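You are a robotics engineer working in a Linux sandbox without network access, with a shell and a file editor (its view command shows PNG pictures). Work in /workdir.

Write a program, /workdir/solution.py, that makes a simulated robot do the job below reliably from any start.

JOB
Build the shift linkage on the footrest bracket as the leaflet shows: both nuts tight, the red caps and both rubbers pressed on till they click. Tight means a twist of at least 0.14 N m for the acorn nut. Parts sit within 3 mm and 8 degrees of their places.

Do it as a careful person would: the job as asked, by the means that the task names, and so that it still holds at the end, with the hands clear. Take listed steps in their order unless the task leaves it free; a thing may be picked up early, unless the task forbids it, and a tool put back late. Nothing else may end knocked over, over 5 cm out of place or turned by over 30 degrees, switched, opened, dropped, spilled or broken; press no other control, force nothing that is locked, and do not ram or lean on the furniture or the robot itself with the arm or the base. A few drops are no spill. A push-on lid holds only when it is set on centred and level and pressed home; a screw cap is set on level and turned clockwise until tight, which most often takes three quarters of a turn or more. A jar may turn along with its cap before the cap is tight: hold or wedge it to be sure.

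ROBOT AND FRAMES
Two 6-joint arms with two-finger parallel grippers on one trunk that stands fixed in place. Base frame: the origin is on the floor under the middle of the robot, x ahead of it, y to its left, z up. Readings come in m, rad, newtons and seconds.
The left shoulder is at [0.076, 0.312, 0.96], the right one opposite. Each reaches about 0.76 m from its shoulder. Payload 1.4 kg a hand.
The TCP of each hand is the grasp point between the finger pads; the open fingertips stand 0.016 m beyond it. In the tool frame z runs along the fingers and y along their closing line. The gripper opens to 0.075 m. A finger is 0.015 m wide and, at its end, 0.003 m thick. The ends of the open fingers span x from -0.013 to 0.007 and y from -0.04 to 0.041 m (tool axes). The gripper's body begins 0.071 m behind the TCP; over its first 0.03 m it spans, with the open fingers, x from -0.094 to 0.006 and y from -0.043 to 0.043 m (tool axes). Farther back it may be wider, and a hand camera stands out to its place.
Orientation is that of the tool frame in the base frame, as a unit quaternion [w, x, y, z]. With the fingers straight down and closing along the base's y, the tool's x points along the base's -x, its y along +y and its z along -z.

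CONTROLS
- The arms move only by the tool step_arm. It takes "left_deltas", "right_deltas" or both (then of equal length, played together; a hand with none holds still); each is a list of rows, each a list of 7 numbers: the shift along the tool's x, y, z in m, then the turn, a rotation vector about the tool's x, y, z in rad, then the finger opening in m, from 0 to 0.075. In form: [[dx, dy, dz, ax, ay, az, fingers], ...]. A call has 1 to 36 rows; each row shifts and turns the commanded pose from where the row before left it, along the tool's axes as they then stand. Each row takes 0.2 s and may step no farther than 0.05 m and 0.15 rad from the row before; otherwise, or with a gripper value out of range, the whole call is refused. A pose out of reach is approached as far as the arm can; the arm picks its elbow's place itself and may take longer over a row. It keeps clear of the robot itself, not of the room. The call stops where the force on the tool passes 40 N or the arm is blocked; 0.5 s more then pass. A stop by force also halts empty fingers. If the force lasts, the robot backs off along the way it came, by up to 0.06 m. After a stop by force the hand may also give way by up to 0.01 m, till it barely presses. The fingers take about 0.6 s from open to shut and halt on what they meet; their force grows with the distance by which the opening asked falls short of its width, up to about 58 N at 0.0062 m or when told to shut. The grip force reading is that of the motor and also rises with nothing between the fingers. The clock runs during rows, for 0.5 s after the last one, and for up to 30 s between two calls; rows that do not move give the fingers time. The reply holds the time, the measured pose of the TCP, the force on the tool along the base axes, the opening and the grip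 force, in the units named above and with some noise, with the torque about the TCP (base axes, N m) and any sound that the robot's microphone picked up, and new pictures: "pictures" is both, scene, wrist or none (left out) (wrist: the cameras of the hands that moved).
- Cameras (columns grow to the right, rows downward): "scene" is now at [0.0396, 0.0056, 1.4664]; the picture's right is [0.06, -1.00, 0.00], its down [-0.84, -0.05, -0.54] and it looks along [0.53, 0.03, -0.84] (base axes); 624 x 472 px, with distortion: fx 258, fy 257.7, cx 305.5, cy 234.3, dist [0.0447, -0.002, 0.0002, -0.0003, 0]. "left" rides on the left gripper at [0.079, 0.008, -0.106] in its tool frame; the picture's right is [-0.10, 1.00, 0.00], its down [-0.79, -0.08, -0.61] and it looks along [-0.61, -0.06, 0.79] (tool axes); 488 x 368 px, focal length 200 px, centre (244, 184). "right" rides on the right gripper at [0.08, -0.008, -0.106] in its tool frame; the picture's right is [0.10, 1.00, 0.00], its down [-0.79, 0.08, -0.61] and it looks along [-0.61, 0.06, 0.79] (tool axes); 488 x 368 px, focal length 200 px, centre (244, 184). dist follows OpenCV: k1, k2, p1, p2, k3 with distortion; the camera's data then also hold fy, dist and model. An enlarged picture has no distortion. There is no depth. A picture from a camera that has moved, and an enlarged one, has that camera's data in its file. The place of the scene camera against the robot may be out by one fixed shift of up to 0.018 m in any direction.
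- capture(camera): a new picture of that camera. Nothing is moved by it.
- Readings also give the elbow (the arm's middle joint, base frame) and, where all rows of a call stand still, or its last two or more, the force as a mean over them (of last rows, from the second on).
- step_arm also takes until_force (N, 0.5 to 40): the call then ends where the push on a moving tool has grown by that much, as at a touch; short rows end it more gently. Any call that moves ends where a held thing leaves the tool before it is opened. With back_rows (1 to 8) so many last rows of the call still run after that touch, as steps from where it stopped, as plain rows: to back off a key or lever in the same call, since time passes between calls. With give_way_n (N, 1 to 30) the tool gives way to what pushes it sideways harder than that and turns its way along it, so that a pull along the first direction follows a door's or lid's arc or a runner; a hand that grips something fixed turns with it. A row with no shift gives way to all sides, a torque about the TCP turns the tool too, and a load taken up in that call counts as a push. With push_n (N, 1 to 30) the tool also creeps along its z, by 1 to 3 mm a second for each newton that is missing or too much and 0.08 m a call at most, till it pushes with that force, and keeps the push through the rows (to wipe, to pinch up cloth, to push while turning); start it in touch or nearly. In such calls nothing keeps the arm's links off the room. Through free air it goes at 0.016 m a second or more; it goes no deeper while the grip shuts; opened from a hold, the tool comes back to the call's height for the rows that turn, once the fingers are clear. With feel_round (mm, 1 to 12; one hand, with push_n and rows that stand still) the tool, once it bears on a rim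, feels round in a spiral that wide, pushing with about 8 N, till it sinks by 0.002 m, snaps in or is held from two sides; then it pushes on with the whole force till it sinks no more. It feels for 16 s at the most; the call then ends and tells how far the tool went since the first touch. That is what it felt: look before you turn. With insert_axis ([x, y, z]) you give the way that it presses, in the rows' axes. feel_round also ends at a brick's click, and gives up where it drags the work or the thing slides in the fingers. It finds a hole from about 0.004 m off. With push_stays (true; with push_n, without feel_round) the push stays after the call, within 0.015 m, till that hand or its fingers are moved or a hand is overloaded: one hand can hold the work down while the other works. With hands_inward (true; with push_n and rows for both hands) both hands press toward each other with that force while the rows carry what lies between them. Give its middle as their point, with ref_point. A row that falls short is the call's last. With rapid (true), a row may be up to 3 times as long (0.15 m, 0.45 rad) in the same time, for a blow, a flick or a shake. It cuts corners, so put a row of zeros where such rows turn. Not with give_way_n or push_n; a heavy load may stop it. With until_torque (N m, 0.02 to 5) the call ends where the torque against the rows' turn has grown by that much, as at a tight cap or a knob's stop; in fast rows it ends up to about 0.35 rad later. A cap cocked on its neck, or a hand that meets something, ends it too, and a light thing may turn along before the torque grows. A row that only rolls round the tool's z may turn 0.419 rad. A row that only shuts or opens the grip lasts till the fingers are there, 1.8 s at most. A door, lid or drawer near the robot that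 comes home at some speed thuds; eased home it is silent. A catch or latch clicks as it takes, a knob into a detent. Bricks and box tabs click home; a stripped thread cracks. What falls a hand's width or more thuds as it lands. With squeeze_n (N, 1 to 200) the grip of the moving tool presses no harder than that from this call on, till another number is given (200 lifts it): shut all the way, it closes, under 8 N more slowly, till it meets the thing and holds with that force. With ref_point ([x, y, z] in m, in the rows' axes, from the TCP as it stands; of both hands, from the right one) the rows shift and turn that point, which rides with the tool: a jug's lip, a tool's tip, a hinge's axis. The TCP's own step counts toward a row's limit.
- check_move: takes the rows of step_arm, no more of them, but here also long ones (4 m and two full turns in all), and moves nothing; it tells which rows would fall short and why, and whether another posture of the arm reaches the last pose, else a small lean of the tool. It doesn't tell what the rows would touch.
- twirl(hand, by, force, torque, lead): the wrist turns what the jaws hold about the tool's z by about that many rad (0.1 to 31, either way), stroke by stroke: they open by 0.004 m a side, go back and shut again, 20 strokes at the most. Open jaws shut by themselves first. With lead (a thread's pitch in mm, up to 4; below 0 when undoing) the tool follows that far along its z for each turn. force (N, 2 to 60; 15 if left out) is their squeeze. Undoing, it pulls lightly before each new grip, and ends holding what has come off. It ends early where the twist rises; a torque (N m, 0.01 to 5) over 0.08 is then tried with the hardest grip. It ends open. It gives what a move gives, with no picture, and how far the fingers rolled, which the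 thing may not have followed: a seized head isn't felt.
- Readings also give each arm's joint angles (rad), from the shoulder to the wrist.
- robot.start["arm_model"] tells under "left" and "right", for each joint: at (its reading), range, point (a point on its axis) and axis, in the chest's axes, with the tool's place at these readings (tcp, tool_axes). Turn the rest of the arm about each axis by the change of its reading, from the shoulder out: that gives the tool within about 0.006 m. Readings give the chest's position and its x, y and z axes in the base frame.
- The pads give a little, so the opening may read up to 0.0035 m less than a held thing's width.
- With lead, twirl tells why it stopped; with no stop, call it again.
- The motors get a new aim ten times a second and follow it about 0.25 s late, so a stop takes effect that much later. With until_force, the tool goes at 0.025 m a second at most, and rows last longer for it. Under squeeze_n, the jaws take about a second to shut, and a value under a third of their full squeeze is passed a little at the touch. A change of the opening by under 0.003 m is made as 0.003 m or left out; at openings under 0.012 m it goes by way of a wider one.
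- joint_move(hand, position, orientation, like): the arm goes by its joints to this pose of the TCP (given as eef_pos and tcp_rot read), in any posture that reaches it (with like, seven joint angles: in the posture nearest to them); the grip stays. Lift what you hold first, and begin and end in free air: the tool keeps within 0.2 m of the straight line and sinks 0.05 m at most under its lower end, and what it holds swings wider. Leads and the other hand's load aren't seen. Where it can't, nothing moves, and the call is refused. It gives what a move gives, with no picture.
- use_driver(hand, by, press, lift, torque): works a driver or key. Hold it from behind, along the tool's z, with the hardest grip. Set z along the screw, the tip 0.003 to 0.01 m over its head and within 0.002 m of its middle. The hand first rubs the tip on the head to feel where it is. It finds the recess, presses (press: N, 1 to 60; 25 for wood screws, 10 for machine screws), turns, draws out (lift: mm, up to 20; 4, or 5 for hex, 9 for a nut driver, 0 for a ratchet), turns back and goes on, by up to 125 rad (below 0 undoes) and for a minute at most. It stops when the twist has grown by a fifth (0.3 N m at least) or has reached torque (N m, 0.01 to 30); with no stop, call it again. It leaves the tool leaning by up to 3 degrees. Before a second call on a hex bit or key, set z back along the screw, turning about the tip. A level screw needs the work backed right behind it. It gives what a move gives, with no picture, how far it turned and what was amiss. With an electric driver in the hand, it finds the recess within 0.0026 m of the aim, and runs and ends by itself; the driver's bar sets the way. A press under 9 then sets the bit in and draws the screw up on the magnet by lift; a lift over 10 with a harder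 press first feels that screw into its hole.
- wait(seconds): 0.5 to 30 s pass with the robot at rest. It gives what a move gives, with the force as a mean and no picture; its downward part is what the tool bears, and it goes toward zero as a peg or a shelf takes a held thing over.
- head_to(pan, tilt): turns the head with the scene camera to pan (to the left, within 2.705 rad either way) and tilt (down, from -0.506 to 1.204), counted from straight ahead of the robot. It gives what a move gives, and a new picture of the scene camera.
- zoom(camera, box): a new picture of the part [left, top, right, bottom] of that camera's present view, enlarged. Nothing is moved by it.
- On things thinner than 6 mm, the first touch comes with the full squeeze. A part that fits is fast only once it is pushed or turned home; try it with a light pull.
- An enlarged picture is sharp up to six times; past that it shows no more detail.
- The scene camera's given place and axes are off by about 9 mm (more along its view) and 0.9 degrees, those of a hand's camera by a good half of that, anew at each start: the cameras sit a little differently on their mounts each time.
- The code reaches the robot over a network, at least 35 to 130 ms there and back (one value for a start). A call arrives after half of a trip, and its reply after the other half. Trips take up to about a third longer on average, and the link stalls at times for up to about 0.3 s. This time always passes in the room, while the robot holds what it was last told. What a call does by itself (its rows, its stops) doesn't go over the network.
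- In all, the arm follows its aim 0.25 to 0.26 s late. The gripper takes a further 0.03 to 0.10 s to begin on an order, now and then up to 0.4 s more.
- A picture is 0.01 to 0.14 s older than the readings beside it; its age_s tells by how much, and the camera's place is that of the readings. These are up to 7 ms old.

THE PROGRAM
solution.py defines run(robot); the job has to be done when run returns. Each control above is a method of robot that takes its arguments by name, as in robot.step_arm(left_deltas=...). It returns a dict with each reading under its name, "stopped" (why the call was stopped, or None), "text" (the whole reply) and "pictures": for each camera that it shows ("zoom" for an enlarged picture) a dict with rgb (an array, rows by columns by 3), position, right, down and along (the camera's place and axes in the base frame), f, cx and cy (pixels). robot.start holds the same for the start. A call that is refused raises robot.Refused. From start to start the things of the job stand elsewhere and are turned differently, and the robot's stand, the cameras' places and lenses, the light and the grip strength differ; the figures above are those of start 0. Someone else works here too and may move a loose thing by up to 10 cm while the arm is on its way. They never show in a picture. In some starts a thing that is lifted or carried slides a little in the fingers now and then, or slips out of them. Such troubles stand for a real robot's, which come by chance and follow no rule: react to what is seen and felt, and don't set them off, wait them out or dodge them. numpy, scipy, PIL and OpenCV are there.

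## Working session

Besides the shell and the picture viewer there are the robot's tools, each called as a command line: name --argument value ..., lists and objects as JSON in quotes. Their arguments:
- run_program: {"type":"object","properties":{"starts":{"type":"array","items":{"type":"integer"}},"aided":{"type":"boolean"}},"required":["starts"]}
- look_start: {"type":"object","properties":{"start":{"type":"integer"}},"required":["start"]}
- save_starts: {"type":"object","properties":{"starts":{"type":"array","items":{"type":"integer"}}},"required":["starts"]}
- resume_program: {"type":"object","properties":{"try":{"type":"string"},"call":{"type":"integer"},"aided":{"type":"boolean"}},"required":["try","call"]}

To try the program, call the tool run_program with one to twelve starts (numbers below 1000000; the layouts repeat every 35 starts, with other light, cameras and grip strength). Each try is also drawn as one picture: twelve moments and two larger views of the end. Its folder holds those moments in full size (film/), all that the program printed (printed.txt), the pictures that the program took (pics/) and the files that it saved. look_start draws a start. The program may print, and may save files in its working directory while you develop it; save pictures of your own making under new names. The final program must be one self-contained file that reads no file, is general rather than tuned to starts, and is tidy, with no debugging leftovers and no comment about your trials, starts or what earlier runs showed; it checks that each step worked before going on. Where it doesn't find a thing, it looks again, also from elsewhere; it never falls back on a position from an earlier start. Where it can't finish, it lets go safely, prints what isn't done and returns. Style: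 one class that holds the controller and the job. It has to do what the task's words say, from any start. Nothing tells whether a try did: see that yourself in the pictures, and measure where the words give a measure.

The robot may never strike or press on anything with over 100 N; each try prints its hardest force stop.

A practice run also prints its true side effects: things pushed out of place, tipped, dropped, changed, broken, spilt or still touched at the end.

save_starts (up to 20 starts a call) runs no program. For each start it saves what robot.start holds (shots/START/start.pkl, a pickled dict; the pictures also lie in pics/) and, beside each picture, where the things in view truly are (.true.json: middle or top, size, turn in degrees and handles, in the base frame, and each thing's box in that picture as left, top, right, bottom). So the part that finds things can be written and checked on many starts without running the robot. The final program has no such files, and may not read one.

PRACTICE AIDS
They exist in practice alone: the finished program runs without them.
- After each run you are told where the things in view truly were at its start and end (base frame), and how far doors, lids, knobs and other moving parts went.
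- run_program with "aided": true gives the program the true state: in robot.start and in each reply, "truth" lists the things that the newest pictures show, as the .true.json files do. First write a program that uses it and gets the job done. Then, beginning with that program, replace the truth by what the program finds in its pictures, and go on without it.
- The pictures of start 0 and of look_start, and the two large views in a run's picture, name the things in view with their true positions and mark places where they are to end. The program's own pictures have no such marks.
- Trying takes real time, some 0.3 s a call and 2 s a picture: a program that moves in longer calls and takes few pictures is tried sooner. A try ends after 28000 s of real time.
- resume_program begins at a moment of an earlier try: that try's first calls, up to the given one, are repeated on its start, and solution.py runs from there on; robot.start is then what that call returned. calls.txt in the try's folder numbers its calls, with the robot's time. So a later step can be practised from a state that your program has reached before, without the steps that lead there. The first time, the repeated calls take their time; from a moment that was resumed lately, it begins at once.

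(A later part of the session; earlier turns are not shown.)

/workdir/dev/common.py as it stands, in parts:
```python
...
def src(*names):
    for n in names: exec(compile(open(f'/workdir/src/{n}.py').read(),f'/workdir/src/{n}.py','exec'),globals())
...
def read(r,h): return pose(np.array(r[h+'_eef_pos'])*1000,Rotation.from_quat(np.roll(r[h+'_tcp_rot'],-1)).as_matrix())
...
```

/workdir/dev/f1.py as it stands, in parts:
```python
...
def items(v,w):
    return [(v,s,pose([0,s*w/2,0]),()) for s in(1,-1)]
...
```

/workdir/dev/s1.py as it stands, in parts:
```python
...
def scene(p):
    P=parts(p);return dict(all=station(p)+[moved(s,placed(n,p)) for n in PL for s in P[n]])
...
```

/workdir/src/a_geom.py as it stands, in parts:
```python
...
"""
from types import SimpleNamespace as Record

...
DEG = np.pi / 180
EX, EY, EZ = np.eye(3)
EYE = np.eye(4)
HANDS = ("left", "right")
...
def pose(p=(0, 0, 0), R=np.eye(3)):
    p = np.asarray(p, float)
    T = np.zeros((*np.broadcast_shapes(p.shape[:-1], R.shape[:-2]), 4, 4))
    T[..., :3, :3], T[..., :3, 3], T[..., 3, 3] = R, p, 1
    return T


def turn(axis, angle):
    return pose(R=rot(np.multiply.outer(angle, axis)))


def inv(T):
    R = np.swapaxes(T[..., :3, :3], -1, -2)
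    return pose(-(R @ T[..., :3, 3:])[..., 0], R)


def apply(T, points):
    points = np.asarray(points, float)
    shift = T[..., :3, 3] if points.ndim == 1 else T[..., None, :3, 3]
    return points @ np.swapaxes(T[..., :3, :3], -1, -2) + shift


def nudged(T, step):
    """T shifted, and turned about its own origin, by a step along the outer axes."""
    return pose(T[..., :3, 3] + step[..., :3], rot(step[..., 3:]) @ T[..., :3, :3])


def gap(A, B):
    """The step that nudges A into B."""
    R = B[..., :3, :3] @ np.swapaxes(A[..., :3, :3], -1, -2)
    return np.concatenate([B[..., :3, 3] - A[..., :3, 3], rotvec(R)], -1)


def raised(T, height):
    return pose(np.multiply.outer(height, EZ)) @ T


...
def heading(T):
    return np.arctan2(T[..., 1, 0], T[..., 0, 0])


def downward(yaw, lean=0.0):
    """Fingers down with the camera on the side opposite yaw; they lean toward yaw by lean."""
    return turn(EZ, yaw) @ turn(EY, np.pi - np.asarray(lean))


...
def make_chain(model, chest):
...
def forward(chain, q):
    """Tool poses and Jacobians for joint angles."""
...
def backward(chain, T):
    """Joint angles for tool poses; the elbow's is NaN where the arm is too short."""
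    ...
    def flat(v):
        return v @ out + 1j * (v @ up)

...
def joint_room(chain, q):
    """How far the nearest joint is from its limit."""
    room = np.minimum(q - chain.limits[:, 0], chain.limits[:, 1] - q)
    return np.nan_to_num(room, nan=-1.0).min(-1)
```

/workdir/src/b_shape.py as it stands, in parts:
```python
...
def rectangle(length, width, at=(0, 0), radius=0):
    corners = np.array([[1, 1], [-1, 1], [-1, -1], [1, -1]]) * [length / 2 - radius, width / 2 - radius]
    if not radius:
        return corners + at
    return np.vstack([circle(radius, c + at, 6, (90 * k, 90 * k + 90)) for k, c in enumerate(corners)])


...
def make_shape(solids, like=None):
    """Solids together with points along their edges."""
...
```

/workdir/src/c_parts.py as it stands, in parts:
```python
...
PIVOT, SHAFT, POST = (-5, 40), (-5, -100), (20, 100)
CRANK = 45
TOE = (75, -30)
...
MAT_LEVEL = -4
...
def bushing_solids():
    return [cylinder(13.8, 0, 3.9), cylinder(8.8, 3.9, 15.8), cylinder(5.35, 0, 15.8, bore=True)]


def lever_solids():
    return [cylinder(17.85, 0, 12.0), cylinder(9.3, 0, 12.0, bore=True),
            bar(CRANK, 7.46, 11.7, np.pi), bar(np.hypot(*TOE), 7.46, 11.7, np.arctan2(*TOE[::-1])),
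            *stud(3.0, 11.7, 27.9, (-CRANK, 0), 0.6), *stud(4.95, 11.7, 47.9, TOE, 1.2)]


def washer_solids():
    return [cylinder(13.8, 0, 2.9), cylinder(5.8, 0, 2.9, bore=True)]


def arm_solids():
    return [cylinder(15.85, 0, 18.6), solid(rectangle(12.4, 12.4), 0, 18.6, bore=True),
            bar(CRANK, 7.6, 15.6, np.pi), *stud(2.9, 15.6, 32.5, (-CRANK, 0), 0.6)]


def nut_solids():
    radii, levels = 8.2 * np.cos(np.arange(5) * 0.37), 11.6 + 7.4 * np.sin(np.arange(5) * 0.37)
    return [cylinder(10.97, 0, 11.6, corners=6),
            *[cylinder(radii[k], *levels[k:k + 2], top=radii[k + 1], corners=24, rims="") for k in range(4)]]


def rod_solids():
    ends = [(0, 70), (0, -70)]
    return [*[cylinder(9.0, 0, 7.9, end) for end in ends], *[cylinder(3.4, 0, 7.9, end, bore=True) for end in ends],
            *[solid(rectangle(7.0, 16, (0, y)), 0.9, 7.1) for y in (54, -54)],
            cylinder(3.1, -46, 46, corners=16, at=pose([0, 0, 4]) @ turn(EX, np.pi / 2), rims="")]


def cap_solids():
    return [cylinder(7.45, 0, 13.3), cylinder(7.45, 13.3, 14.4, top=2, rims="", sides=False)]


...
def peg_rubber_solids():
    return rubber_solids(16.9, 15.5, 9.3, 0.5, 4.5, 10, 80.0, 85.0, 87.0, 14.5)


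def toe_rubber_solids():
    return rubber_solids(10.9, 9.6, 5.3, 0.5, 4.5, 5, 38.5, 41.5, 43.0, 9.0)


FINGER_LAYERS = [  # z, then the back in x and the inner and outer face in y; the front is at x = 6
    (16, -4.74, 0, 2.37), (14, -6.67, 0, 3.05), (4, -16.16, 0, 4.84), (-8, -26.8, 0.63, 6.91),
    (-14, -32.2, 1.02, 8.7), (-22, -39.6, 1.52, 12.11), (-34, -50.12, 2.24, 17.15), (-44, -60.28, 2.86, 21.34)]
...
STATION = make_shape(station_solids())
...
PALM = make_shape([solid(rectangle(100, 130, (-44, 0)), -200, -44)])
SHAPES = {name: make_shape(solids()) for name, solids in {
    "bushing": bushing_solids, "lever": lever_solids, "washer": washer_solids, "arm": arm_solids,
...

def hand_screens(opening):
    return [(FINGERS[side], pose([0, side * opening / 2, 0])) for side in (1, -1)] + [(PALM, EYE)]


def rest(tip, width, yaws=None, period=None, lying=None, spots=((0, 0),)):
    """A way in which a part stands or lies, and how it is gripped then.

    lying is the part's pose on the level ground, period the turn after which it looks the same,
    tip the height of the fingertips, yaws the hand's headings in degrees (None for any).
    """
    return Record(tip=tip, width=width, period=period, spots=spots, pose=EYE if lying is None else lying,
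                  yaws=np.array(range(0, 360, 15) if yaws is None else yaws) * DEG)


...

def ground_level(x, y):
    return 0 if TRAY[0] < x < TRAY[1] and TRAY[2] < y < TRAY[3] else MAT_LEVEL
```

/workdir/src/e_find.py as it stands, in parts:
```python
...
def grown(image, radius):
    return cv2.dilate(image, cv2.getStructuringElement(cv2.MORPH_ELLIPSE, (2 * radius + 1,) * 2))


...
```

View /workdir/tmp/a.png

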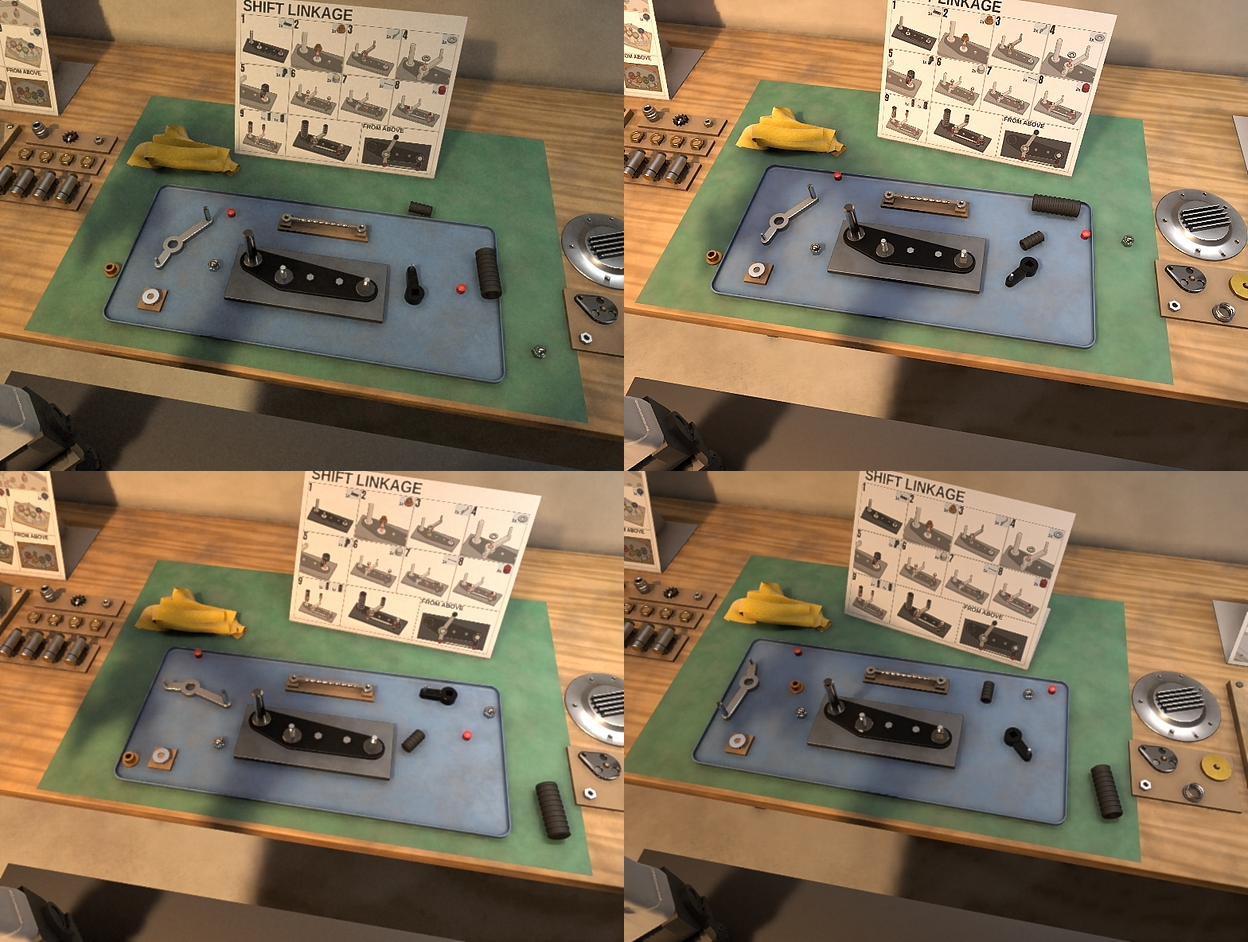

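```bash
cd /workdir; python3 - <<'E'
s=open('src/c_parts.py').read()
a=s.index('SHAPES = {name');b=s.index('def hand_screens')
s=s[:a]+'\n\n'+s[b:]
a=s.index('def rest(tip');b=s.index('def ground_level')
s=s[:a]+'''FINGERTIP = np.array([0.5, 0, 16])


def rest(width, tips, yaws=(0,), spots=(0,), leans=(-20, -10, 0, 10, 20, 30, 45), lying=EYE):
    """A way in which a part stands or lies on level ground, with the grips that take it from there.

    Of the fingertips' heights and their spots along x, the earlier ones are preferred.
    """
    choices = list(product(enumerate(tips), enumerate(spots), np.array(yaws) * DEG, np.array(leans) * DEG))
    grips = [pose([spot, 0, tip + 5.4 * abs(np.sin(lean))]) @ downward(yaw, lean) @ pose(-FINGERTIP)
             for (_, tip), (_, spot), yaw, lean in choices]
    return Record(pose=lying, width=width, grips=inv(lying) @ np.array(grips),
                  costs=np.array([0.5 * i + 0.3 * j + lean ** 2 for (i, _), (j, _), _, lean in choices]))


def on_side(axis_height, length):
    return pose([-length / 2, 0, axis_height]) @ turn(EY, np.pi / 2)


def both_ways(*yaws):
    return [yaw + half for yaw in yaws for half in (0, 180)]


def turns(count):
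    return turn(EZ, np.arange(count) * 2 * np.pi / count)


def make_kind(solids, symmetry, squeeze, *rests):
    return Record(shape=make_shape(solids), symmetry=symmetry, squeeze=squeeze, rests=rests)


ROUND = 24
KINDS = {
    "bushing": make_kind(bushing_solids(), ROUND, 30, rest(17.6, [6])),
    "lever": make_kind(lever_solids(), 1, 45, rest(35.7, [2.5, 5], both_ways(-40, -25, -10, 5, 20))),
    "washer": make_kind(washer_solids(), ROUND, 25, rest(27.6, [-2.5], leans=(-10, 0, 10, 20))),
    "arm": make_kind(arm_solids(), 1, 45, rest(31.7, [5, 9], both_ways(-40, -20, 0, 20, 40))),
    "nut": make_kind(nut_solids(), 6, 30, rest(19, [2.5, 5])),
    "rod": make_kind(rod_solids(), 2, 45, rest(6.2, [-2.5], [90], leans=(-10, 0, 10, 20, 30))),
    "cap": make_kind(cap_solids(), ROUND, 12, rest(14.9, [3, 6])),
    "peg rubber": make_kind(peg_rubber_solids(), ROUND, 20,
                            rest(33, [4, 9], both_ways(0), [12, 24, 0], lying=on_side(16.3, 87)), rest(33, [58])),
    "toe rubber": make_kind(toe_rubber_solids(), ROUND, 15,
                            rest(21, [2, 5], both_ways(0), [3, 9], lying=on_side(10.5, 43)), rest(21, [22])),
}


def make_part(kind, T, way=None):
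    return Record(kind=kind, shape=KINDS[kind].shape, pose=T, way=way)


'''+s[b:]
open('src/c_parts.py','w').write(s)
s=open('src/a_geom.py').read()
s=s.replace('from types import','from itertools import product\nfrom types import')
open('src/a_geom.py','w').write(s)
E
cat > src/f_arm.py <<'E'
# ---------------------------------------------------------------- where an arm truly is

# An arm's faults: six joint offsets, six joint sags, and a step each for base, tool and play.
PLAY = np.r_[1.5, 1.5, 1.2, np.full(3, 0.3 * DEG)]
USUAL_FAULTS = np.r_[np.zeros(7), -0.3, -0.6, -0.75, np.zeros(20)] * DEG
FAULT_SPREAD = np.r_[np.array([0.6, 1.2, 1, 2.3, 1.4, 2.3, 0.01, 1, 1, 1, 1, 0.01]) * DEG,
                     12, 12, 12, 0.3 * DEG, 0.3 * DEG, 1.2 * DEG, 1, 1, 1, np.full(3, 0.2 * DEG), PLAY]


def make_arm(hand, chain):
    side = 1 if hand == "left" else -1
    return Record(hand=hand, side=side, chain=chain, q=chain.at, base=EYE, mount=None, opening=75, held=None,
                  faults=USUAL_FAULTS.copy(), doubt=np.diag(FAULT_SPREAD ** 2),
                  parked=backward(chain, pose([230, side * 500, 1000]) @ downward(side * 0.5)))


def joint_errors(arm, q, faults):
    T, J = forward(arm.chain, q)
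    weight = apply(T, [-35, 0, -120]) - T[..., :3, 3]
    load = J[..., 2, :] + J[..., 3, :] * weight[..., 1:2] - J[..., 4, :] * weight[..., :1]
    return faults[..., :6] + faults[..., 6:12] * load / 300


def true_pose(arm, q=None, faults=None):
    q, faults = arm.q if q is None else q, arm.faults if faults is None else faults
    T = forward(arm.chain, q + joint_errors(arm, q, faults))[0]
    return nudged(nudged(arm.base, faults[..., 12:18]) @ T @ nudged(EYE, faults[..., 18:24]), faults[..., 24:])


def joints_for(arm, T):
    """The joint readings at which the tool truly stands at T; NaN where it cannot."""
    base, tool, play = arm.faults[12:].reshape(3, 6)
    q = backward(arm.chain, inv(nudged(arm.base, base)) @ nudged(T, -play) @ inv(nudged(EYE, tool)))
    return q - joint_errors(arm, np.nan_to_num(q), arm.faults)


def fault_slopes(arm):
    return gap(true_pose(arm), true_pose(arm, faults=arm.faults + np.diag(FAULT_SPREAD) / 100)).T / FAULT_SPREAD * 100


def pose_doubt(arm):
    slopes = fault_slopes(arm)
    return slopes @ arm.doubt @ slopes.T


def note_motion(arm, q):
    """Takes new joint readings; what was known about the play fades as the joints move."""
    travel = abs(q - arm.q).sum()
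    if travel > 1e-3:
        keep = np.r_[np.ones(24), np.full(6, 0.96 * np.exp(-travel / 0.8))]
        arm.faults = arm.faults * keep
        arm.doubt = arm.doubt * np.outer(keep, keep) + np.diag((1 - keep ** 2) * FAULT_SPREAD ** 2)
    arm.q = q


def note_sighting(arm, T, information):
    """A Kalman update of the faults by a tool pose that match has found."""
    before = pose_doubt(arm)
    after = np.linalg.inv(np.linalg.inv(before) + information)
    gain = arm.doubt @ fault_slopes(arm).T @ np.linalg.inv(before)
    arm.faults = arm.faults + gain @ gap(true_pose(arm), T)
    arm.faults[24:] += gap(true_pose(arm), T)
    arm.doubt = arm.doubt - gain @ (before - after) @ gain.T


E
cat > src/g_plan.py <<'E'
# ---------------------------------------------------------------- planning

MAP_CORNER, MAP_SIZE = np.array([-260, -600]), np.array([720, 1200])
MARGINS = np.array([2, 4, 7, 12, 18])


def height_maps(things, clutter):
    """Heights of everything on the bench, widened by each of the margins."""
    heights = clutter.copy()
    tray = np.round(rectangle(297, 657, (25, 0), 18) - MAP_CORNER).astype(np.int32)
    cv2.fillConvexPoly(heights, tray, 0)
    cv2.polylines(heights, [tray], True, 8, 3)
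    tops = [apply(T, s.corners) for shape, T in things for s in shape.solids]
    for corners in tops:
        layer = np.full_like(heights, MAT_LEVEL)
        hull = cv2.convexHull(np.round(corners[:, :2] - MAP_CORNER).astype(np.int32))
        np.maximum(heights, cv2.fillConvexPoly(layer, hull, int(round(corners[:, 2].max()))), out=heights)
    maps = [heights]
    for growth in np.diff(MARGINS, prepend=0):
        maps.append(grown(maps[-1], int(growth)))
    return np.array(maps[1:])


def box_points(low, high, spacing):
    axes = [np.linspace(a, b, int(np.ceil((b - a) / spacing)) + 1) for a, b in zip(low, high)]
    points = np.array(list(product(*axes)))
    return points[(np.isclose(points, low) | np.isclose(points, high)).any(1)]


BODY_POINTS = np.vstack([box_points((-100, -55, -100), (8, 55, -53), 24),
                         box_points((-80, -38, -240), (-8, 38, -120), 40),
                         box_points((25, -24, -135), (97, 24, -88), 24)])


def hand_points(opening):
    """Points on the hand, and the index of the margin that each of them needs."""
    layers, points = np.array(FINGER_LAYERS)[::-1], []
    for z in (16, 11, 5, -2, -10, -19, -28, -37, -45):
        back, inner, outer = (np.interp(z, layers[:, 0], layers[:, k]) for k in (1, 2, 3))
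        points += product(np.linspace(back, 6, int((6 - back) / (7 if z > -5 else 12)) + 2),
                          np.outer([-1, 1], [opening / 2 + inner, opening / 2 + outer]).ravel(), [z])
    points = np.vstack([points, BODY_POINTS])
    return points, np.digitize(-points[:, 2], [5, 40])


def overhead(maps, points, margins):
    """How high the points are above the maps with the given margin indices."""
    cells = np.clip(np.round(points[..., :2] - MAP_CORNER).astype(int), 0, MAP_SIZE - 1)
    return points[..., 2] - maps[margins, cells[..., 1], cells[..., 0]]


def posture_cost(arm, q):
    room, elbow = joint_room(arm.chain, q), np.nan_to_num(q[..., 2])
    cost = np.maximum(0, 1 - room / 0.35) ** 2 + 2 * np.maximum(0, 1 - elbow / 1.0) ** 2
    return np.where((room > 0.07) & (elbow > 0.42), cost, np.inf)


def stance_cost(arm, maps, T, opening, rise):
    """The cost of working with the tool at T after coming straight down by rise; inf where it cannot."""
    cost = np.where((abs(T[..., 2, 1]) < 0.1) & (T[..., 2, 2] < 0.05), 0.0, np.inf)
    for height in (0, rise):
        if np.isfinite(cost).any():
            cost[np.isfinite(cost)] += posture_cost(arm, joints_for(arm, raised(T[np.isfinite(cost)], height))) / 2
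    points, margins = hand_points(opening)
    good = np.flatnonzero(np.isfinite(cost))
    for chunk in np.array_split(good, len(good) // 500 + 1):
        placed = apply(T.reshape(-1, 4, 4)[chunk], points)
        tight = (overhead(maps, placed, margins) < 3.5 * margins).any(1)
        crowding = sum(np.sqrt((overhead(maps, placed, margins + k) < (3.5 + 2 * k) * margins).sum(1)) for k in (1, 2))
        cost.flat[chunk] += np.where(tight, np.inf, 0.1 * crowding)
    return cost


def best_turns(arm, maps, places, symmetry, grips, openings, rise):
    """For each place of a part and each grip: the least cost, with its tool pose and opening."""
    T = places[:, None, None] @ turns(symmetry) @ grips[:, None]
    cost = np.array([stance_cost(arm, maps, T, opening, rise) + 0.8 * k for k, opening in enumerate(openings)])
    best = cost.min(0).argmin(-1)[..., None]
    cost = np.take_along_axis(cost, best[None], -1)[..., 0]
    return Record(cost=cost.min(0), opening=np.array(openings)[cost.argmin(0)],
                  tool=np.take_along_axis(T, best[..., None, None], 2)[:, :, 0])


def transfers(arms, maps, kind, way, starts, goals, goal_symmetry, rise):
    """The cheapest way to carry a part from each start to each goal in one grip."""
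    plans = {}
    for arm in arms:
        pick = best_turns(arm, maps, starts, KINDS[kind].symmetry, way.grips, (way.width + 15, way.width + 8), 45)
        usable = np.flatnonzero(np.isfinite(pick.cost).any(0))
        if len(usable):
            place = best_turns(arm, maps, goals, goal_symmetry, way.grips[usable], (way.width + 8,), rise)
            cost = (pick.cost + way.costs)[:, None, usable] + place.cost
            for (i, j), k in np.ndenumerate(cost.argmin(-1)):
                if cost[i, j, k] < (plans[i, j].cost if (i, j) in plans else np.inf):
                    plans[i, j] = Record(cost=cost[i, j, k], arm=arm, opening=pick.opening[i, usable[k]],
                                         pick=pick.tool[i, usable[k]], place=place.tool[j, k],
                                         goal=place.tool[j, k] @ inv(way.grips[usable[k]]))
    return plans


def line(A, B, spacing=20):
    step = gap(A, B)
    count = int(max(np.linalg.norm(step[:3]) / spacing, np.linalg.norm(step[3:]) / 0.1)) + 2
    return nudged(A, np.outer(np.linspace(0, 1, count), step))


def joint_line(arm, a, b):
    fine = forward(arm.chain, np.linspace(a, b, 21))[0]
    steps = gap(fine[:-1], fine[1:])
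    count = max(np.linalg.norm(steps[:, :3], axis=1).max() / 25, np.linalg.norm(steps[:, 3:], axis=1).max() / 0.11)
    return np.linspace(a, b, int(20 * count) + 2)


def route(arm, maps, goal):
    """Joint readings from here to a pose: straight up as far as needed, across, and straight down."""
    points = hand_points(arm.opening)[0]
    if arm.held:
        points = np.vstack([points, apply(arm.held.pose, arm.held.shape.points[::12])])

    def clearance(path):
        path = np.vstack([np.linspace(a, b, 3) for a, b in zip(path, path[1:])])
        return overhead(maps, apply(true_pose(arm, path), points), 3).min()

    def climbs(T):
        paths = [joints_for(arm, line(T, raised(T, height))) for height in (0, 25, 50, 80, 120, 160)]
        return [path for path in paths if joint_room(arm.chain, path).min() > 0.02 and path[:, 2].min() > 0.25]

    pairs = sorted(product(climbs(true_pose(arm)) or [arm.q[None]], climbs(goal)), key=lambda pair: sum(map(len, pair)))
    vias = [[], [joints_for(arm, pose([-130, arm.side * 120, 190]) @ downward(0, 0.3))]]
    for via, (up, down) in product(vias, pairs):
        stops = [up[-1], *via, down[-1]]
        if np.isfinite(stops).all():
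            across = np.vstack([joint_line(arm, a, b) for a, b in zip(stops, stops[1:])])
            if clearance(across) > 14:
                return np.vstack([up[:-1], across, down[-2::-1]])
    raise RuntimeError(f"the {arm.hand} arm finds no free way")


E
cat > dev/n2.py <<'E'
exec(open('/workdir/dev/common.py').read());src('c_parts','e_find','f_arm','g_plan')
exec(open('/workdir/dev/truth.py').read())
for n in range(20):
    st=pickle.load(open(f'/workdir/shots/{n}/start.pkl','rb'));th=json.load(open(glob.glob(f'/workdir/shots/{n}/pics/*scene.true.json')[0]))['things']
    S=station_of({'truth':th});arms=[make_arm(h,make_chain(st['arm_model'][h],np.array(st['chest position']))) for h in HANDS]
    for a in arms:a.base=pose(-S)
    parts=truth_parts(th,S);t0=time.time()
    clutter=np.full(MAP_SIZE[::-1],MAT_LEVEL,np.int16);clutter[:]=np.clip((np.arange(720)-260-230)*1.75,-4,270)
    built=[];out=[]
    for kind,seat,sym in [('bushing',(-5,40,22),24),('lever',(-5,40,26),1),('washer',(-5,40,38),24),('arm',(-5,-100,22),1),('nut',(-5,40,41),24),('nut',(-5,-100,41),24),('rod',(-50,-30,38),2),('cap',(-50,40,46),24),('cap',(-50,-100,46),24),('peg rubber',(20,100,30),24),('toe rubber',(70,10,42),24)]:
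        maps=height_maps([(STATION,EYE)]+[(p.shape,p.pose) for p in parts+built],clutter);best=None
        for p in parts:
            if p.kind==kind:
                pl=transfers(arms,maps,kind,p.way,p.pose[None],pose(seat)[None],sym,50).get((0,0))
                if pl and(best is None or pl.cost<best[0].cost):best=pl,p
        if best:
            pl,p=best;lean=np.arctan2(-pl.place[2,0],-pl.place[2,2])/DEG;out.append(f'{kind[:3]}:{pl.arm.hand[0]}{pl.cost:.1f}/{lean:.0f}')
        else:
            p=([p for p in parts if p.kind==kind]+[None])[0];out.append(f'{kind[:3]}:'+('--' if p else '??'))
        parts=[x for x in parts if x is not p];built.append(make_part(kind,pose(seat)))
    print(n,S[:2],' '.join(out),round(time.time()-t0,1),flush=True)
E
cat > dev/truth.py <<'E'
import json
NAMES={'shift lever':'lever','large foot peg rubber':'peg rubber','shift arm':'arm','small toe rubber':'toe rubber','pivot bushing':'bushing','rod retaining cap':'cap','acorn nut':'nut','thrust washer':'washer','shift rod':'rod'}
def truth_parts(things,S):
    out=[]
    for t in things:
        if t['name'] not in NAMES:continue
        kind=NAMES[t['name']];K=KINDS[kind];mid=(K.shape.points.max(0)+K.shape.points.min(0))/2
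        if 'rubber' in kind and t['tilt']>45: way=K.rests[0];R=turn(EZ,(t['yaw']-90)*DEG)@way.pose
        else: way=K.rests[-1] if 'rubber' in kind else K.rests[0];R=turn(EZ,(t['yaw']+90)*DEG)@way.pose
        R[:3,3]=np.array(t['centre'])*1000-S-R[:3,:3]@mid
        if kind=='rod':R[2,3]=16
        elif kind=='washer':R[2,3]=14
        else:R[2,3]=way.pose[2,3]+ground_level(*(np.array(t['centre'])*1000-S)[:2])
        out.append(make_part(kind,R,way))
    return out
E
python3 - <<'E'
s=open('/workdir/dev/common.py').read()
s+='''
def station_of(r):
    for t in r['truth']:
        if t['name']=='washer rest':return np.array(t['centre'])*1000-[-75,255,7]
        if t['name']=='shift rod':return np.array(t['centre'])*1000-[120,-10,20]
'''
open('/workdir/dev/common.py','w').write(s)
E
OMP_NUM_THREADS=1 python3 dev/n2.py
```

```text
0 [515.  80.] bus:l0.5/10 lev:l0.4/30 was:-- arm:r0.8/20 nut:l0.3/0 nut:r0.3/20 rod:-- cap:r0.3/30 cap:l0.8/45 peg:-- toe:-- 0.4
1 [415.  80.] bus:l0.4/0 lev:l0.4/30 was:-- arm:r0.3/10 nut:l0.0/-10 nut:r0.0/0 rod:l0.6/20 cap:l0.0/0 cap:r0.0/0 peg:-- toe:-- 0.4
2 [465. 130.] bus:l0.4/0 lev:l0.4/30 was:-- arm:r0.2/20 nut:l0.0/-10 nut:r0.1/20 rod:-- cap:l0.3/30 cap:r0.4/0 peg:-- toe:-- 0.4
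3 [465.  80.] bus:l0.5/0 lev:l0.6/30 was:-- arm:r1.1/30 nut:l0.2/0 nut:r0.4/-10 rod:-- cap:r0.3/20 cap:l0.3/30 peg:-- toe:-- 0.3
4 [515.  80.] bus:l0.3/10 lev:l0.4/30 was:-- arm:-- nut:l0.3/-10 nut:r0.5/20 rod:-- cap:r1.0/30 cap:?? peg:-- toe:-- 0.3
5 [415. 130.] bus:l0.5/-10 lev:l0.4/30 was:-- arm:l0.1/20 nut:r0.3/30 nut:l0.3/0 rod:l0.5/10 cap:l0.1/20 cap:r0.0/0 peg:-- toe:r2.1/-45 0.4
6 [515.  30.] bus:l0.5/-20 lev:l0.4/30 was:-- arm:r0.3/10 nut:l0.2/-10 nut:r0.6/20 rod:-- cap:r0.2/20 cap:-- peg:-- toe:-- 0.3
7 [415.  80.] bus:l0.2/0 lev:l0.5/30 was:-- arm:r0.0/0 nut:l0.3/0 nut:r0.2/0 rod:l0.6/20 cap:l0.0/0 cap:r0.1/0 peg:-- toe:r1.0/70 0.4
8 [515.  80.] bus:l0.2/10 lev:l0.6/30 was:-- arm:-- nut:r0.8/45 nut:?? rod:-- cap:l0.3/30 cap:r0.0/-10 peg:-- toe:-- 0.3
9 [515.  30.] bus:l0.2/-10 lev:l0.4/30 was:-- arm:r0.1/10 nut:l0.5/-10 nut:r0.7/30 rod:-- cap:r0.4/20 cap:-- peg:r1.3/80 toe:-- 0.3
10 [465.  80.] bus:l0.4/0 lev:l0.4/30 was:-- arm:r0.0/10 nut:l0.3/-10 nut:r0.2/0 rod:-- cap:l0.2/20 cap:r0.0/0 peg:-- toe:-- 0.4
11 [465. 180.] bus:l0.2/10 lev:-- was:-- arm:r0.3/30 nut:l0.2/-10 nut:r0.5/30 rod:l1.2/30 cap:l0.3/30 cap:r0.3/30 peg:r1.4/80 toe:-- 0.3
12 [465. 130.] bus:l0.5/10 lev:-- was:-- arm:r0.3/20 nut:l0.3/0 nut:r0.2/20 rod:-- cap:r0.3/30 cap:l0.7/30 peg:-- toe:-- 0.3
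13 [415.  80.] bus:l0.3/0 lev:l0.4/30 was:-- arm:r0.2/0 nut:l0.3/0 nut:r0.3/0 rod:l0.6/20 cap:r0.1/-10 cap:?? peg:r0.8/45 toe:-- 0.3
14 [465.  80.] bus:l0.3/10 lev:l1.0/45 was:-- arm:r0.0/10 nut:l0.1/0 nut:r0.2/0 rod:-- cap:r0.3/20 cap:l0.3/30 peg:-- toe:r0.8/45 0.3
15 [465. -20.] bus:l0.2/0 lev:-- was:-- arm:r0.7/0 nut:l0.3/0 nut:r1.1/20 rod:-- cap:l0.3/30 cap:r0.5/30 peg:-- toe:-- 0.3
16 [465. 180.] bus:l0.5/-10 lev:l0.4/30 was:-- arm:l0.0/10 nut:l0.2/10 nut:l0.5/20 rod:l1.3/30 cap:l0.6/30 cap:?? peg:l0.8/-70 toe:-- 0.3
17 [515.  30.] bus:l0.5/-10 lev:-- was:-- arm:r1.0/30 nut:l0.5/-10 nut:r0.4/-10 rod:-- cap:r0.2/20 cap:?? peg:r0.9/80 toe:-- 0.3
18 [465.  80.] bus:l1.8/-20 lev:l0.4/30 was:-- arm:r0.1/10 nut:l0.3/0 nut:r0.0/0 rod:-- cap:l0.1/20 cap:r0.1/10 peg:-- toe:-- 0.3
19 [465. -20.] bus:l0.2/0 lev:-- was:-- arm:r0.3/0 nut:r0.1/20 nut:l0.6/30 rod:-- cap:r0.2/0 cap:l0.5/30 peg:-- toe:r2.2/-45 0.3
```

```bash
cd /workdir; python3 - <<'E'
s=open('src/c_parts.py').read()
a=s.index('def rest(width');b=s.index('def on_side')
s=s[:a]+'''def rest(width, tips, yaws=(0,), spots=(0,), leans=(-20, -10, 0, 10, 20, 30, 45), lying=EYE, rolls=(EYE,)):
    """A way in which a part stands or lies on level ground, with the grips that take it from there.

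    Of the fingertips' heights and their spots along x, the earlier ones are preferred.
    """
    grips, costs = [], []
    for (i, tip), (j, spot), yaw, lean, roll in product(enumerate(tips), enumerate(spots), yaws, leans, rolls):
        fingers = roll @ pose([spot, 0, tip + 5.4 * abs(np.sin(lean * DEG))]) @ downward(yaw * DEG, lean * DEG)
        grips.append(inv(lying) @ fingers @ pose(-FINGERTIP))
        costs.append(0.5 * i + 0.3 * j + np.arccos(-fingers[2, 2]) ** 2)
    return Record(pose=lying, width=width, grips=np.array(grips), costs=np.array(costs))


'''+s[b:]
s=s.replace('''rest(6.2, [-2.5], [90], leans=(-10, 0, 10, 20, 30))),''','''rest(6.2, [-2], [90], leans=(-10, 0, 10, 20, 30), rolls=ROD_ROLLS)),''')
s=s.replace('ROUND = 24\n','ROUND = 24\nROD_ROLLS = pose([0, 0, 4]) @ turn(EY, np.arange(-30, 31, 10) * DEG) @ pose([0, 0, -4])\n')
open('src/c_parts.py','w').write(s)
s=open('src/g_plan.py').read()
s=s.replace("(abs(T[..., 2, 1]) < 0.1)","(abs(T[..., 2, 1]) < 0.55)")
s=s.replace('''def line(A, B''','''def free_places(maps, kind, way):
    """Poses on the tray at which a part can be set down for a new grip."""
    spots = [[x, y, 0] for x, y in product((-85, -20, 50), (-270, -200, -80, 0, 80, 190, 260))]
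    upright_and_round = KINDS[kind].symmetry == ROUND and abs(way.pose[2, 2]) > 0.9
    places = (pose(spots)[:, None] @ turns(1 if upright_and_round else 18) @ way.pose).reshape(-1, 4, 4)
    points = apply(places, KINDS[kind].shape.points[::8]) * [1, 1, 0]
    return places[(overhead(maps, points, 2) >= 0).all(1)]


def plan_step(arms, maps, parts, step, seat):
    """The next transfer for a step: to the seat, or else to a place from where a new grip gets there."""
    kind, plans = KINDS[step.kind], []
    goal = raised(seat, step.short)[None]
    for part in parts:
        for plan in transfers(arms, maps, step.kind, part.way, part.pose[None], goal, step.turns, step.rise).values():
            plans.append(Record(**vars(plan), part=part, way=None, total=plan.cost))
    for way in kind.rests if min([plan.total for plan in plans] + [np.inf]) > 3 else ():
        places = free_places(maps, step.kind, way)
        onward = transfers(arms, maps, step.kind, way, places, goal, step.turns, step.rise)
        places, costs = places[[i for i, _ in onward]], [plan.cost for plan in onward.values()]
        for part in parts if costs else ():
            for (_, j), plan in transfers(arms, maps, step.kind, part.way, part.pose[None], places,
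                                          kind.symmetry, 30).items():
                plans.append(Record(**vars(plan), part=part, way=way, total=plan.cost + costs[j] + 1.5))
    if not plans:
        raise RuntimeError(f"no grip brings the {step.kind} to its place")
    return min(plans, key=lambda plan: plan.total + np.linalg.norm(plan.part.pose[:2, 3] - seat[:2, 3]) / 120)


def line(A, B''')
open('src/g_plan.py','w').write(s)
E
cat > src/h_steps.py <<'E'
# ---------------------------------------------------------------- the job

def make_step(name, kind, on, seat, entry, short=0, free=False):
    """A part that goes down a stud to its seat, which is given in the frame of an earlier step's part.

    The stud stands entry above the seat; the hand lets go short of it; a free part may go on at any heading.
    """
    return Record(name=name, kind=kind, on=on, seat=pose(seat), entry=entry, short=short,
                  rise=entry - short + 20, turns=ROUND if free else KINDS[kind].symmetry)


STEPS = [
    make_step("bushing", "bushing", None, (*PIVOT, 22), 32.3),
    make_step("lever", "lever", None, (*PIVOT, 26), 28.3),
    make_step("washer", "washer", None, (*PIVOT, 38), 16.3, short=4),
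    make_step("shift arm", "arm", None, (*SHAFT, 22), 32.3),
    make_step("pivot nut", "nut", None, (*PIVOT, 41), 13.3, free=True),
    make_step("shaft nut", "nut", None, (*SHAFT, 41), 13.3, free=True),
    make_step("rod", "rod", "shift arm", (-CRANK, 70, 16), 16.3),
    make_step("lever's cap", "cap", "lever", (-CRANK, 0, 20), 8),
    make_step("shift arm's cap", "cap", "shift arm", (-CRANK, 0, 24), 8.4),
    make_step("peg rubber", "peg rubber", None, (*POST, 22), 84, short=15),
    make_step("toe rubber", "toe rubber", "lever", (*TOE, 12), 36, short=8),
]


E
cat > dev/n2.py <<'E'
exec(open('/workdir/dev/common.py').read());src('c_parts','e_find','f_arm','g_plan','h_steps')
exec(open('/workdir/dev/truth.py').read())
for n in range(int(sys.argv[1]),20,2):
    st=pickle.load(open(f'/workdir/shots/{n}/start.pkl','rb'));th=json.load(open(glob.glob(f'/workdir/shots/{n}/pics/*scene.true.json')[0]))['things']
    S=station_of({'truth':th});arms=[make_arm(h,make_chain(st['arm_model'][h],np.array(st['chest position']))) for h in HANDS]
    for a in arms:a.base=pose(-S)
    parts=truth_parts(th,S);t0=time.time()
    clutter=np.full(MAP_SIZE[::-1],MAT_LEVEL,np.int16);clutter[:]=np.clip((np.arange(720)-260-230)*1.75,-4,270)
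    built={};out=[]
    for step in STEPS:
      seat=(built[step.on].pose if step.on else EYE)@step.seat;o=step.kind[:3]+':'
      for _ in range(3):
        maps=height_maps([(STATION,EYE)]+[(p.shape,p.pose) for p in parts+list(built.values())],clutter)
        mine=[p for p in parts if p.kind==step.kind]
        if not mine:o+='??';break
        try:pl=plan_step(arms,maps,mine,step,seat)
        except RuntimeError:o+='--';break
        a=pl.arm;lean=np.arctan2(-pl.place[2,0],-pl.place[2,2])/DEG;o+=f'{a.hand[0]}{pl.cost:.1f}/{lean:.0f}'
        try:
            a.q=a.parked;a.held=None;a.opening=pl.opening;route(a,maps,raised(pl.pick,45));o+='.'
            a.q=joints_for(a,raised(pl.pick,20));a.held=make_part(step.kind,inv(pl.place)@pl.goal);a.opening=pl.part.way.width
            route(a,height_maps([(STATION,EYE)]+[(p.shape,p.pose) for p in parts+list(built.values()) if p is not pl.part],clutter),raised(pl.place,step.rise if pl.way is None else 30));o+='.'
            a.q=joints_for(a,pl.place);a.held=None;route(a,maps,true_pose(a,a.parked))
        except RuntimeError:o+='NOWAY'
        if pl.way is None:parts=[x for x in parts if x is not pl.part];break
        pl.part.pose,pl.part.way=pl.goal,pl.way
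      built[step.name]=make_part(step.kind,seat);out.append(o.replace('..',''))
    print(n,S[:2],' '.join(out),round(time.time()-t0,1),flush=True)
E
export OMP_NUM_THREADS=1; python3 dev/n2.py 0 > tmp/o0 & python3 dev/n2.py 1 > tmp/o1; wait; cat tmp/o0 tmp/o1 | sort -n
```

```text
0 [515.  80.] bus:l0.5/10 lev:l0.4/30 was:l0.0/0 arm:-- nut:l0.3/0 nut:r0.3/20 rod:l1.3/-0 cap:l0.8/45 cap:r0.0/0 peg:-- toe:r0.4/10r1.4/70 6.2
1 [415.  80.] bus:l0.4/0 lev:-- was:l0.0/0 arm:-- nut:l0.2/0 nut:r0.0/0 rod:l0.5/-10 cap:l0.0/0 cap:r0.0/0 peg:r1.1/0r0.9/70 toe:-- 6.0
2 [465. 130.] bus:l0.4/0 lev:-- was:l0.0/0 arm:r0.2/20 nut:l0.2/-10 nut:r0.1/20 rod:l0.6/-10 cap:l0.4/30 cap:r0.4/0 peg:r1.6/70 toe:r0.7/0r1.1/70 4.8
3 [465.  80.] bus:l0.5/0 lev:-- was:l0.0/0 arm:r1.1/30 nut:l0.2/0 nut:r0.4/-10 rod:l0.9/-10 cap:l0.3/30 cap:r0.0/0 peg:r0.6/0r1.0/70 toe:r0.4/10r1.1/70 7.0
4 [515.  80.] bus:l0.3/10 lev:l0.4/30 was:l0.0/0 arm:-- nut:l0.3/-10 nut:r0.5/20 rod:l1.3/-0 cap:r1.0/30 cap:?? peg:-- toe:r2.4/0r1.4/70 5.4
5 [415. 130.] bus:l0.5/-10 lev:-- was:l0.0/0 arm:-- nut:l0.3/0 nut:r0.1/20 rod:l0.4/-10 cap:l0.1/20 cap:r0.0/0 peg:r0.7/20r0.9/70 toe:r0.4/10r0.9/70 7.3
6 [515.  30.] bus:l0.5/-20 lev:l0.4/30 was:l0.1/0 arm:-- nut:l0.2/-10 nut:r0.6/20 rod:-- cap:r0.2/20 cap:-- peg:r1.4/45r0.9/70 toe:r1.0/45r1.1/70 7.7
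7 [415.  80.] bus:l0.2/0 lev:-- was:l0.0/0 arm:r0.0/0 nut:l0.3/0 nut:r0.2/0 rod:l0.5/-10 cap:l0.0/0 cap:r0.1/0 peg:r0.4/10r0.9/70 toe:r1.0/70 3.2
8 [515.  80.] bus:l0.2/10 lev:-- was:l0.0/0 arm:-- nut:r0.1/20l0.3/0 nut:?? rod:l1.3/-0 cap:l0.3/30 cap:r0.0/0 peg:r0.6/10r0.9/70 toe:r0.5/10r1.4/70 6.3
9 [515.  30.] bus:l0.2/-10 lev:l0.4/30 was:l0.1/0 arm:r0.1/20 nut:l0.5/-10 nut:r0.7/30 rod:-- cap:r0.4/20 cap:-- peg:r0.9/80 toe:-- 4.4
10 [465.  80.] bus:l0.4/0 lev:-- was:l0.0/0 arm:r0.0/10 nut:l0.3/-10 nut:r0.2/0 rod:l0.9/-10 cap:r0.2/20 cap:l0.2/20 peg:r1.0/-10r0.9/70 toe:r0.4/10r1.1/70 5.9
11 [465. 180.] bus:l0.2/10 lev:-- was:l0.0/0 arm:r0.3/30 nut:l0.2/-10 nut:r0.5/30 rod:l0.5/-10 cap:l0.3/30 cap:r0.3/30 peg:r1.5/80 toe:l0.9/30r1.3/70 4.7
12 [465. 130.] bus:l0.5/10 lev:-- was:l0.0/0 arm:l1.1/20 nut:l0.3/0 nut:r0.2/20 rod:l0.6/-10 cap:l0.7/30 cap:r0.0/0 peg:r1.1/0l0.9/-70 toe:r1.7/30r1.1/70 6.4
13 [415.  80.] bus:l0.3/0 lev:-- was:l0.0/0 arm:r0.2/0 nut:l0.3/0 nut:r0.3/0 rod:l0.5/-10 cap:r0.1/-10 cap:?? peg:r0.8/45 toe:-- 4.5
14 [465.  80.] bus:l0.3/10 lev:l1.0/45 was:l0.0/0 arm:r0.0/10 nut:l0.1/0 nut:r0.1/0 rod:l0.9/-10 cap:l0.3/30 cap:r0.0/0 peg:r0.6/20r0.9/70 toe:r0.8/45 3.8
15 [465. -20.] bus:l0.2/0 lev:-- was:l0.0/0 arm:-- nut:l0.3/0 nut:r1.1/20 rod:r0.7/30 cap:l0.3/30 cap:r0.5/30 peg:r1.8/80 toe:r0.3/10r1.1/70 4.5
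16 [465. 180.] bus:l0.5/-10 lev:-- was:l0.0/0 arm:r0.4/30 nut:l0.2/10 nut:r0.5/20 rod:l0.5/-10 cap:l0.6/30 cap:?? peg:l0.6/-70 toe:r0.5/20r1.3/70 4.1
17 [515.  30.] bus:l0.5/-10 lev:-- was:l0.1/0 arm:r1.0/30 nut:l0.5/10 nut:r0.4/0 rod:-- cap:r0.2/20 cap:?? peg:r0.9/80 toe:-- 3.9
18 [465.  80.] bus:l1.8/-20 lev:-- was:l0.0/0 arm:r0.1/10 nut:l0.3/0 nut:r0.0/0 rod:l0.9/-10 cap:l0.2/20 cap:r0.1/10 peg:r0.9/30r0.9/70 toe:-- 6.8
19 [465. -20.] bus:l0.2/0 lev:-- was:l0.0/0 arm:-- nut:l0.3/0 nut:r0.1/20 rod:r0.7/30 cap:l0.5/30 cap:r0.2/0 peg:r1.6/30l0.7/80 toe:r1.5/70 2.9/workdir/src/c_parts.py:112: RuntimeWarning: invalid value encountered in arccos
  costs.append(0.5 * i + 0.3 * j + np.arccos(-fingers[2, 2]) ** 2)
/workdir/src/c_parts.py:112: RuntimeWarning: invalid value encountered in arccos
  costs.append(0.5 * i + 0.3 * j + np.arccos(-fingers[2, 2]) ** 2)
```

```bash
cd /workdir; sed -i 's/np.arccos(-fingers\[2, 2\]) \*\* 2/2 * (1 + fingers[2, 2])/' src/c_parts.py; sed -i 's/np.arange(-30, 31, 10) \* DEG/np.arange(-40, 41, 10) * DEG/' src/c_parts.py
export OMP_NUM_THREADS=1; python3 dev/n2.py 0 > tmp/o0 & python3 dev/n2.py 1 > tmp/o1; wait; cat tmp/o0 tmp/o1 | sort -n | grep -e '--\|NOWAY'
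python3 - <<'E'
exec(open('/workdir/dev/common.py').read());src('c_parts','e_find','f_arm','g_plan','h_steps')
exec(open('/workdir/dev/truth.py').read())
for n,kind in((6,'rod'),(6,'cap'),(9,'cap'),(13,'toe rubber'),(17,'toe rubber'),(9,'toe rubber')):
    st=pickle.load(open(f'/workdir/shots/{n}/start.pkl','rb'));th=json.load(open(glob.glob(f'/workdir/shots/{n}/pics/*scene.true.json')[0]))['things']
    S=station_of({'truth':th});arms=[make_arm(h,make_chain(st['arm_model'][h],np.array(st['chest position']))) for h in HANDS]
    for a in arms:a.base=pose(-S)
    parts=truth_parts(th,S)
    clutter=np.full(MAP_SIZE[::-1],MAT_LEVEL,np.int16);clutter[:]=np.clip((np.arange(720)-260-230)*1.75,-4,270)
    maps=height_maps([(STATION,EYE)]+[(p.shape,p.pose) for p in parts],clutter);flat=maps*0-100
    for p in parts:
      if p.kind==kind:
        for a in arms:
            print(n,kind,p.pose[:3,3],a.hand,[np.isfinite(best_turns(a,m,p.pose[None],KINDS[kind].symmetry,p.way.grips,(p.way.width+15,p.way.width+8),45).cost).sum() for m in(maps,flat)])
E
```

```text
0 [515.  80.] bus:l0.5/10 lev:l0.4/30 was:l0.0/0 arm:r0.8/20 nut:l0.3/0 nut:r0.3/20 rod:l1.3/-0 cap:l0.8/45 cap:r0.0/0 peg:-- toe:r0.4/10r1.4/70 6.0
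1 [415.  80.] bus:l0.4/0 lev:l0.4/30 was:l0.0/0 arm:r0.3/10 nut:l0.0/-10 nut:r0.0/0 rod:l0.5/-10 cap:l0.0/0 cap:r0.0/0 peg:r1.1/0r0.9/70 toe:-- 7.6
6 [515.  30.] bus:l0.5/-20 lev:l0.4/30 was:l0.1/0 arm:r0.3/20 nut:l0.2/-10 nut:r0.6/20 rod:-- cap:r0.2/20 cap:-- peg:r1.3/45r0.9/70 toe:r0.9/45r1.2/70 7.2
9 [515.  30.] bus:l0.2/-10 lev:l0.4/30 was:l0.1/0 arm:r0.1/20 nut:l0.5/-10 nut:r0.7/30 rod:-- cap:r0.4/20 cap:-- peg:r0.9/80 toe:-- 4.5
13 [415.  80.] bus:l0.3/0 lev:l0.4/30 was:l0.0/0 arm:r0.2/0 nut:l0.3/0 nut:r0.3/0 rod:l0.5/-10 cap:r0.1/-10 cap:?? peg:r0.8/45 toe:-- 5.1
17 [515.  30.] bus:l0.5/-10 lev:l0.1/20l0.7/30 was:l0.1/0 arm:r1.0/30 nut:l0.5/10 nut:r0.4/0 rod:-- cap:r0.2/20 cap:?? peg:r0.9/80 toe:-- 4.5
18 [465.  80.] bus:l1.8/-20 lev:l0.4/30 was:l0.0/0 arm:r0.1/10 nut:l0.3/0 nut:r0.0/0 rod:l0.9/-10 cap:l0.1/20 cap:r0.1/10 peg:r0.9/30r0.9/70 toe:-- 7.7
6 rod [120. -10.  16.] left [np.int64(4), np.int64(6)]
6 rod [120. -10.  16.] right [np.int64(3), np.int64(3)]
6 cap [189. 166.  -4.] left [np.int64(0), np.int64(2)]
6 cap [189. 166.  -4.] right [np.int64(0), np.int64(0)]
6 cap [   0. -373.   -4.] left [np.int64(0), np.int64(0)]
6 cap [   0. -373.   -4.] right [np.int64(14), np.int64(14)]
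9 cap [187. 195.  -4.] left [np.int64(0), np.int64(2)]
9 cap [187. 195.  -4.] right [np.int64(0), np.int64(0)]
9 cap [-114. -339.   -4.] left [np.int64(0), np.int64(0)]
9 cap [-114. -339.   -4.] right [np.int64(14), np.int64(14)]
13 toe rubber [ 161.5  -257.45   10.5 ] left [np.int64(0), np.int64(4)]
13 toe rubber [ 161.5  -257.45   10.5 ] right [np.int64(0), np.int64(52)]
17 toe rubber [ 160.  -208.5   10.5] left [np.int64(0), np.int64(0)]
17 toe rubber [ 160.  -208.5   10.5] right [np.int64(0), np.int64(40)]
9 toe rubber [ 123.62 -204.34   10.5 ] left [np.int64(0), np.int64(0)]
9 toe rubber [ 123.62 -204.34   10.5 ] right [np.int64(0), np.int64(52)]
```

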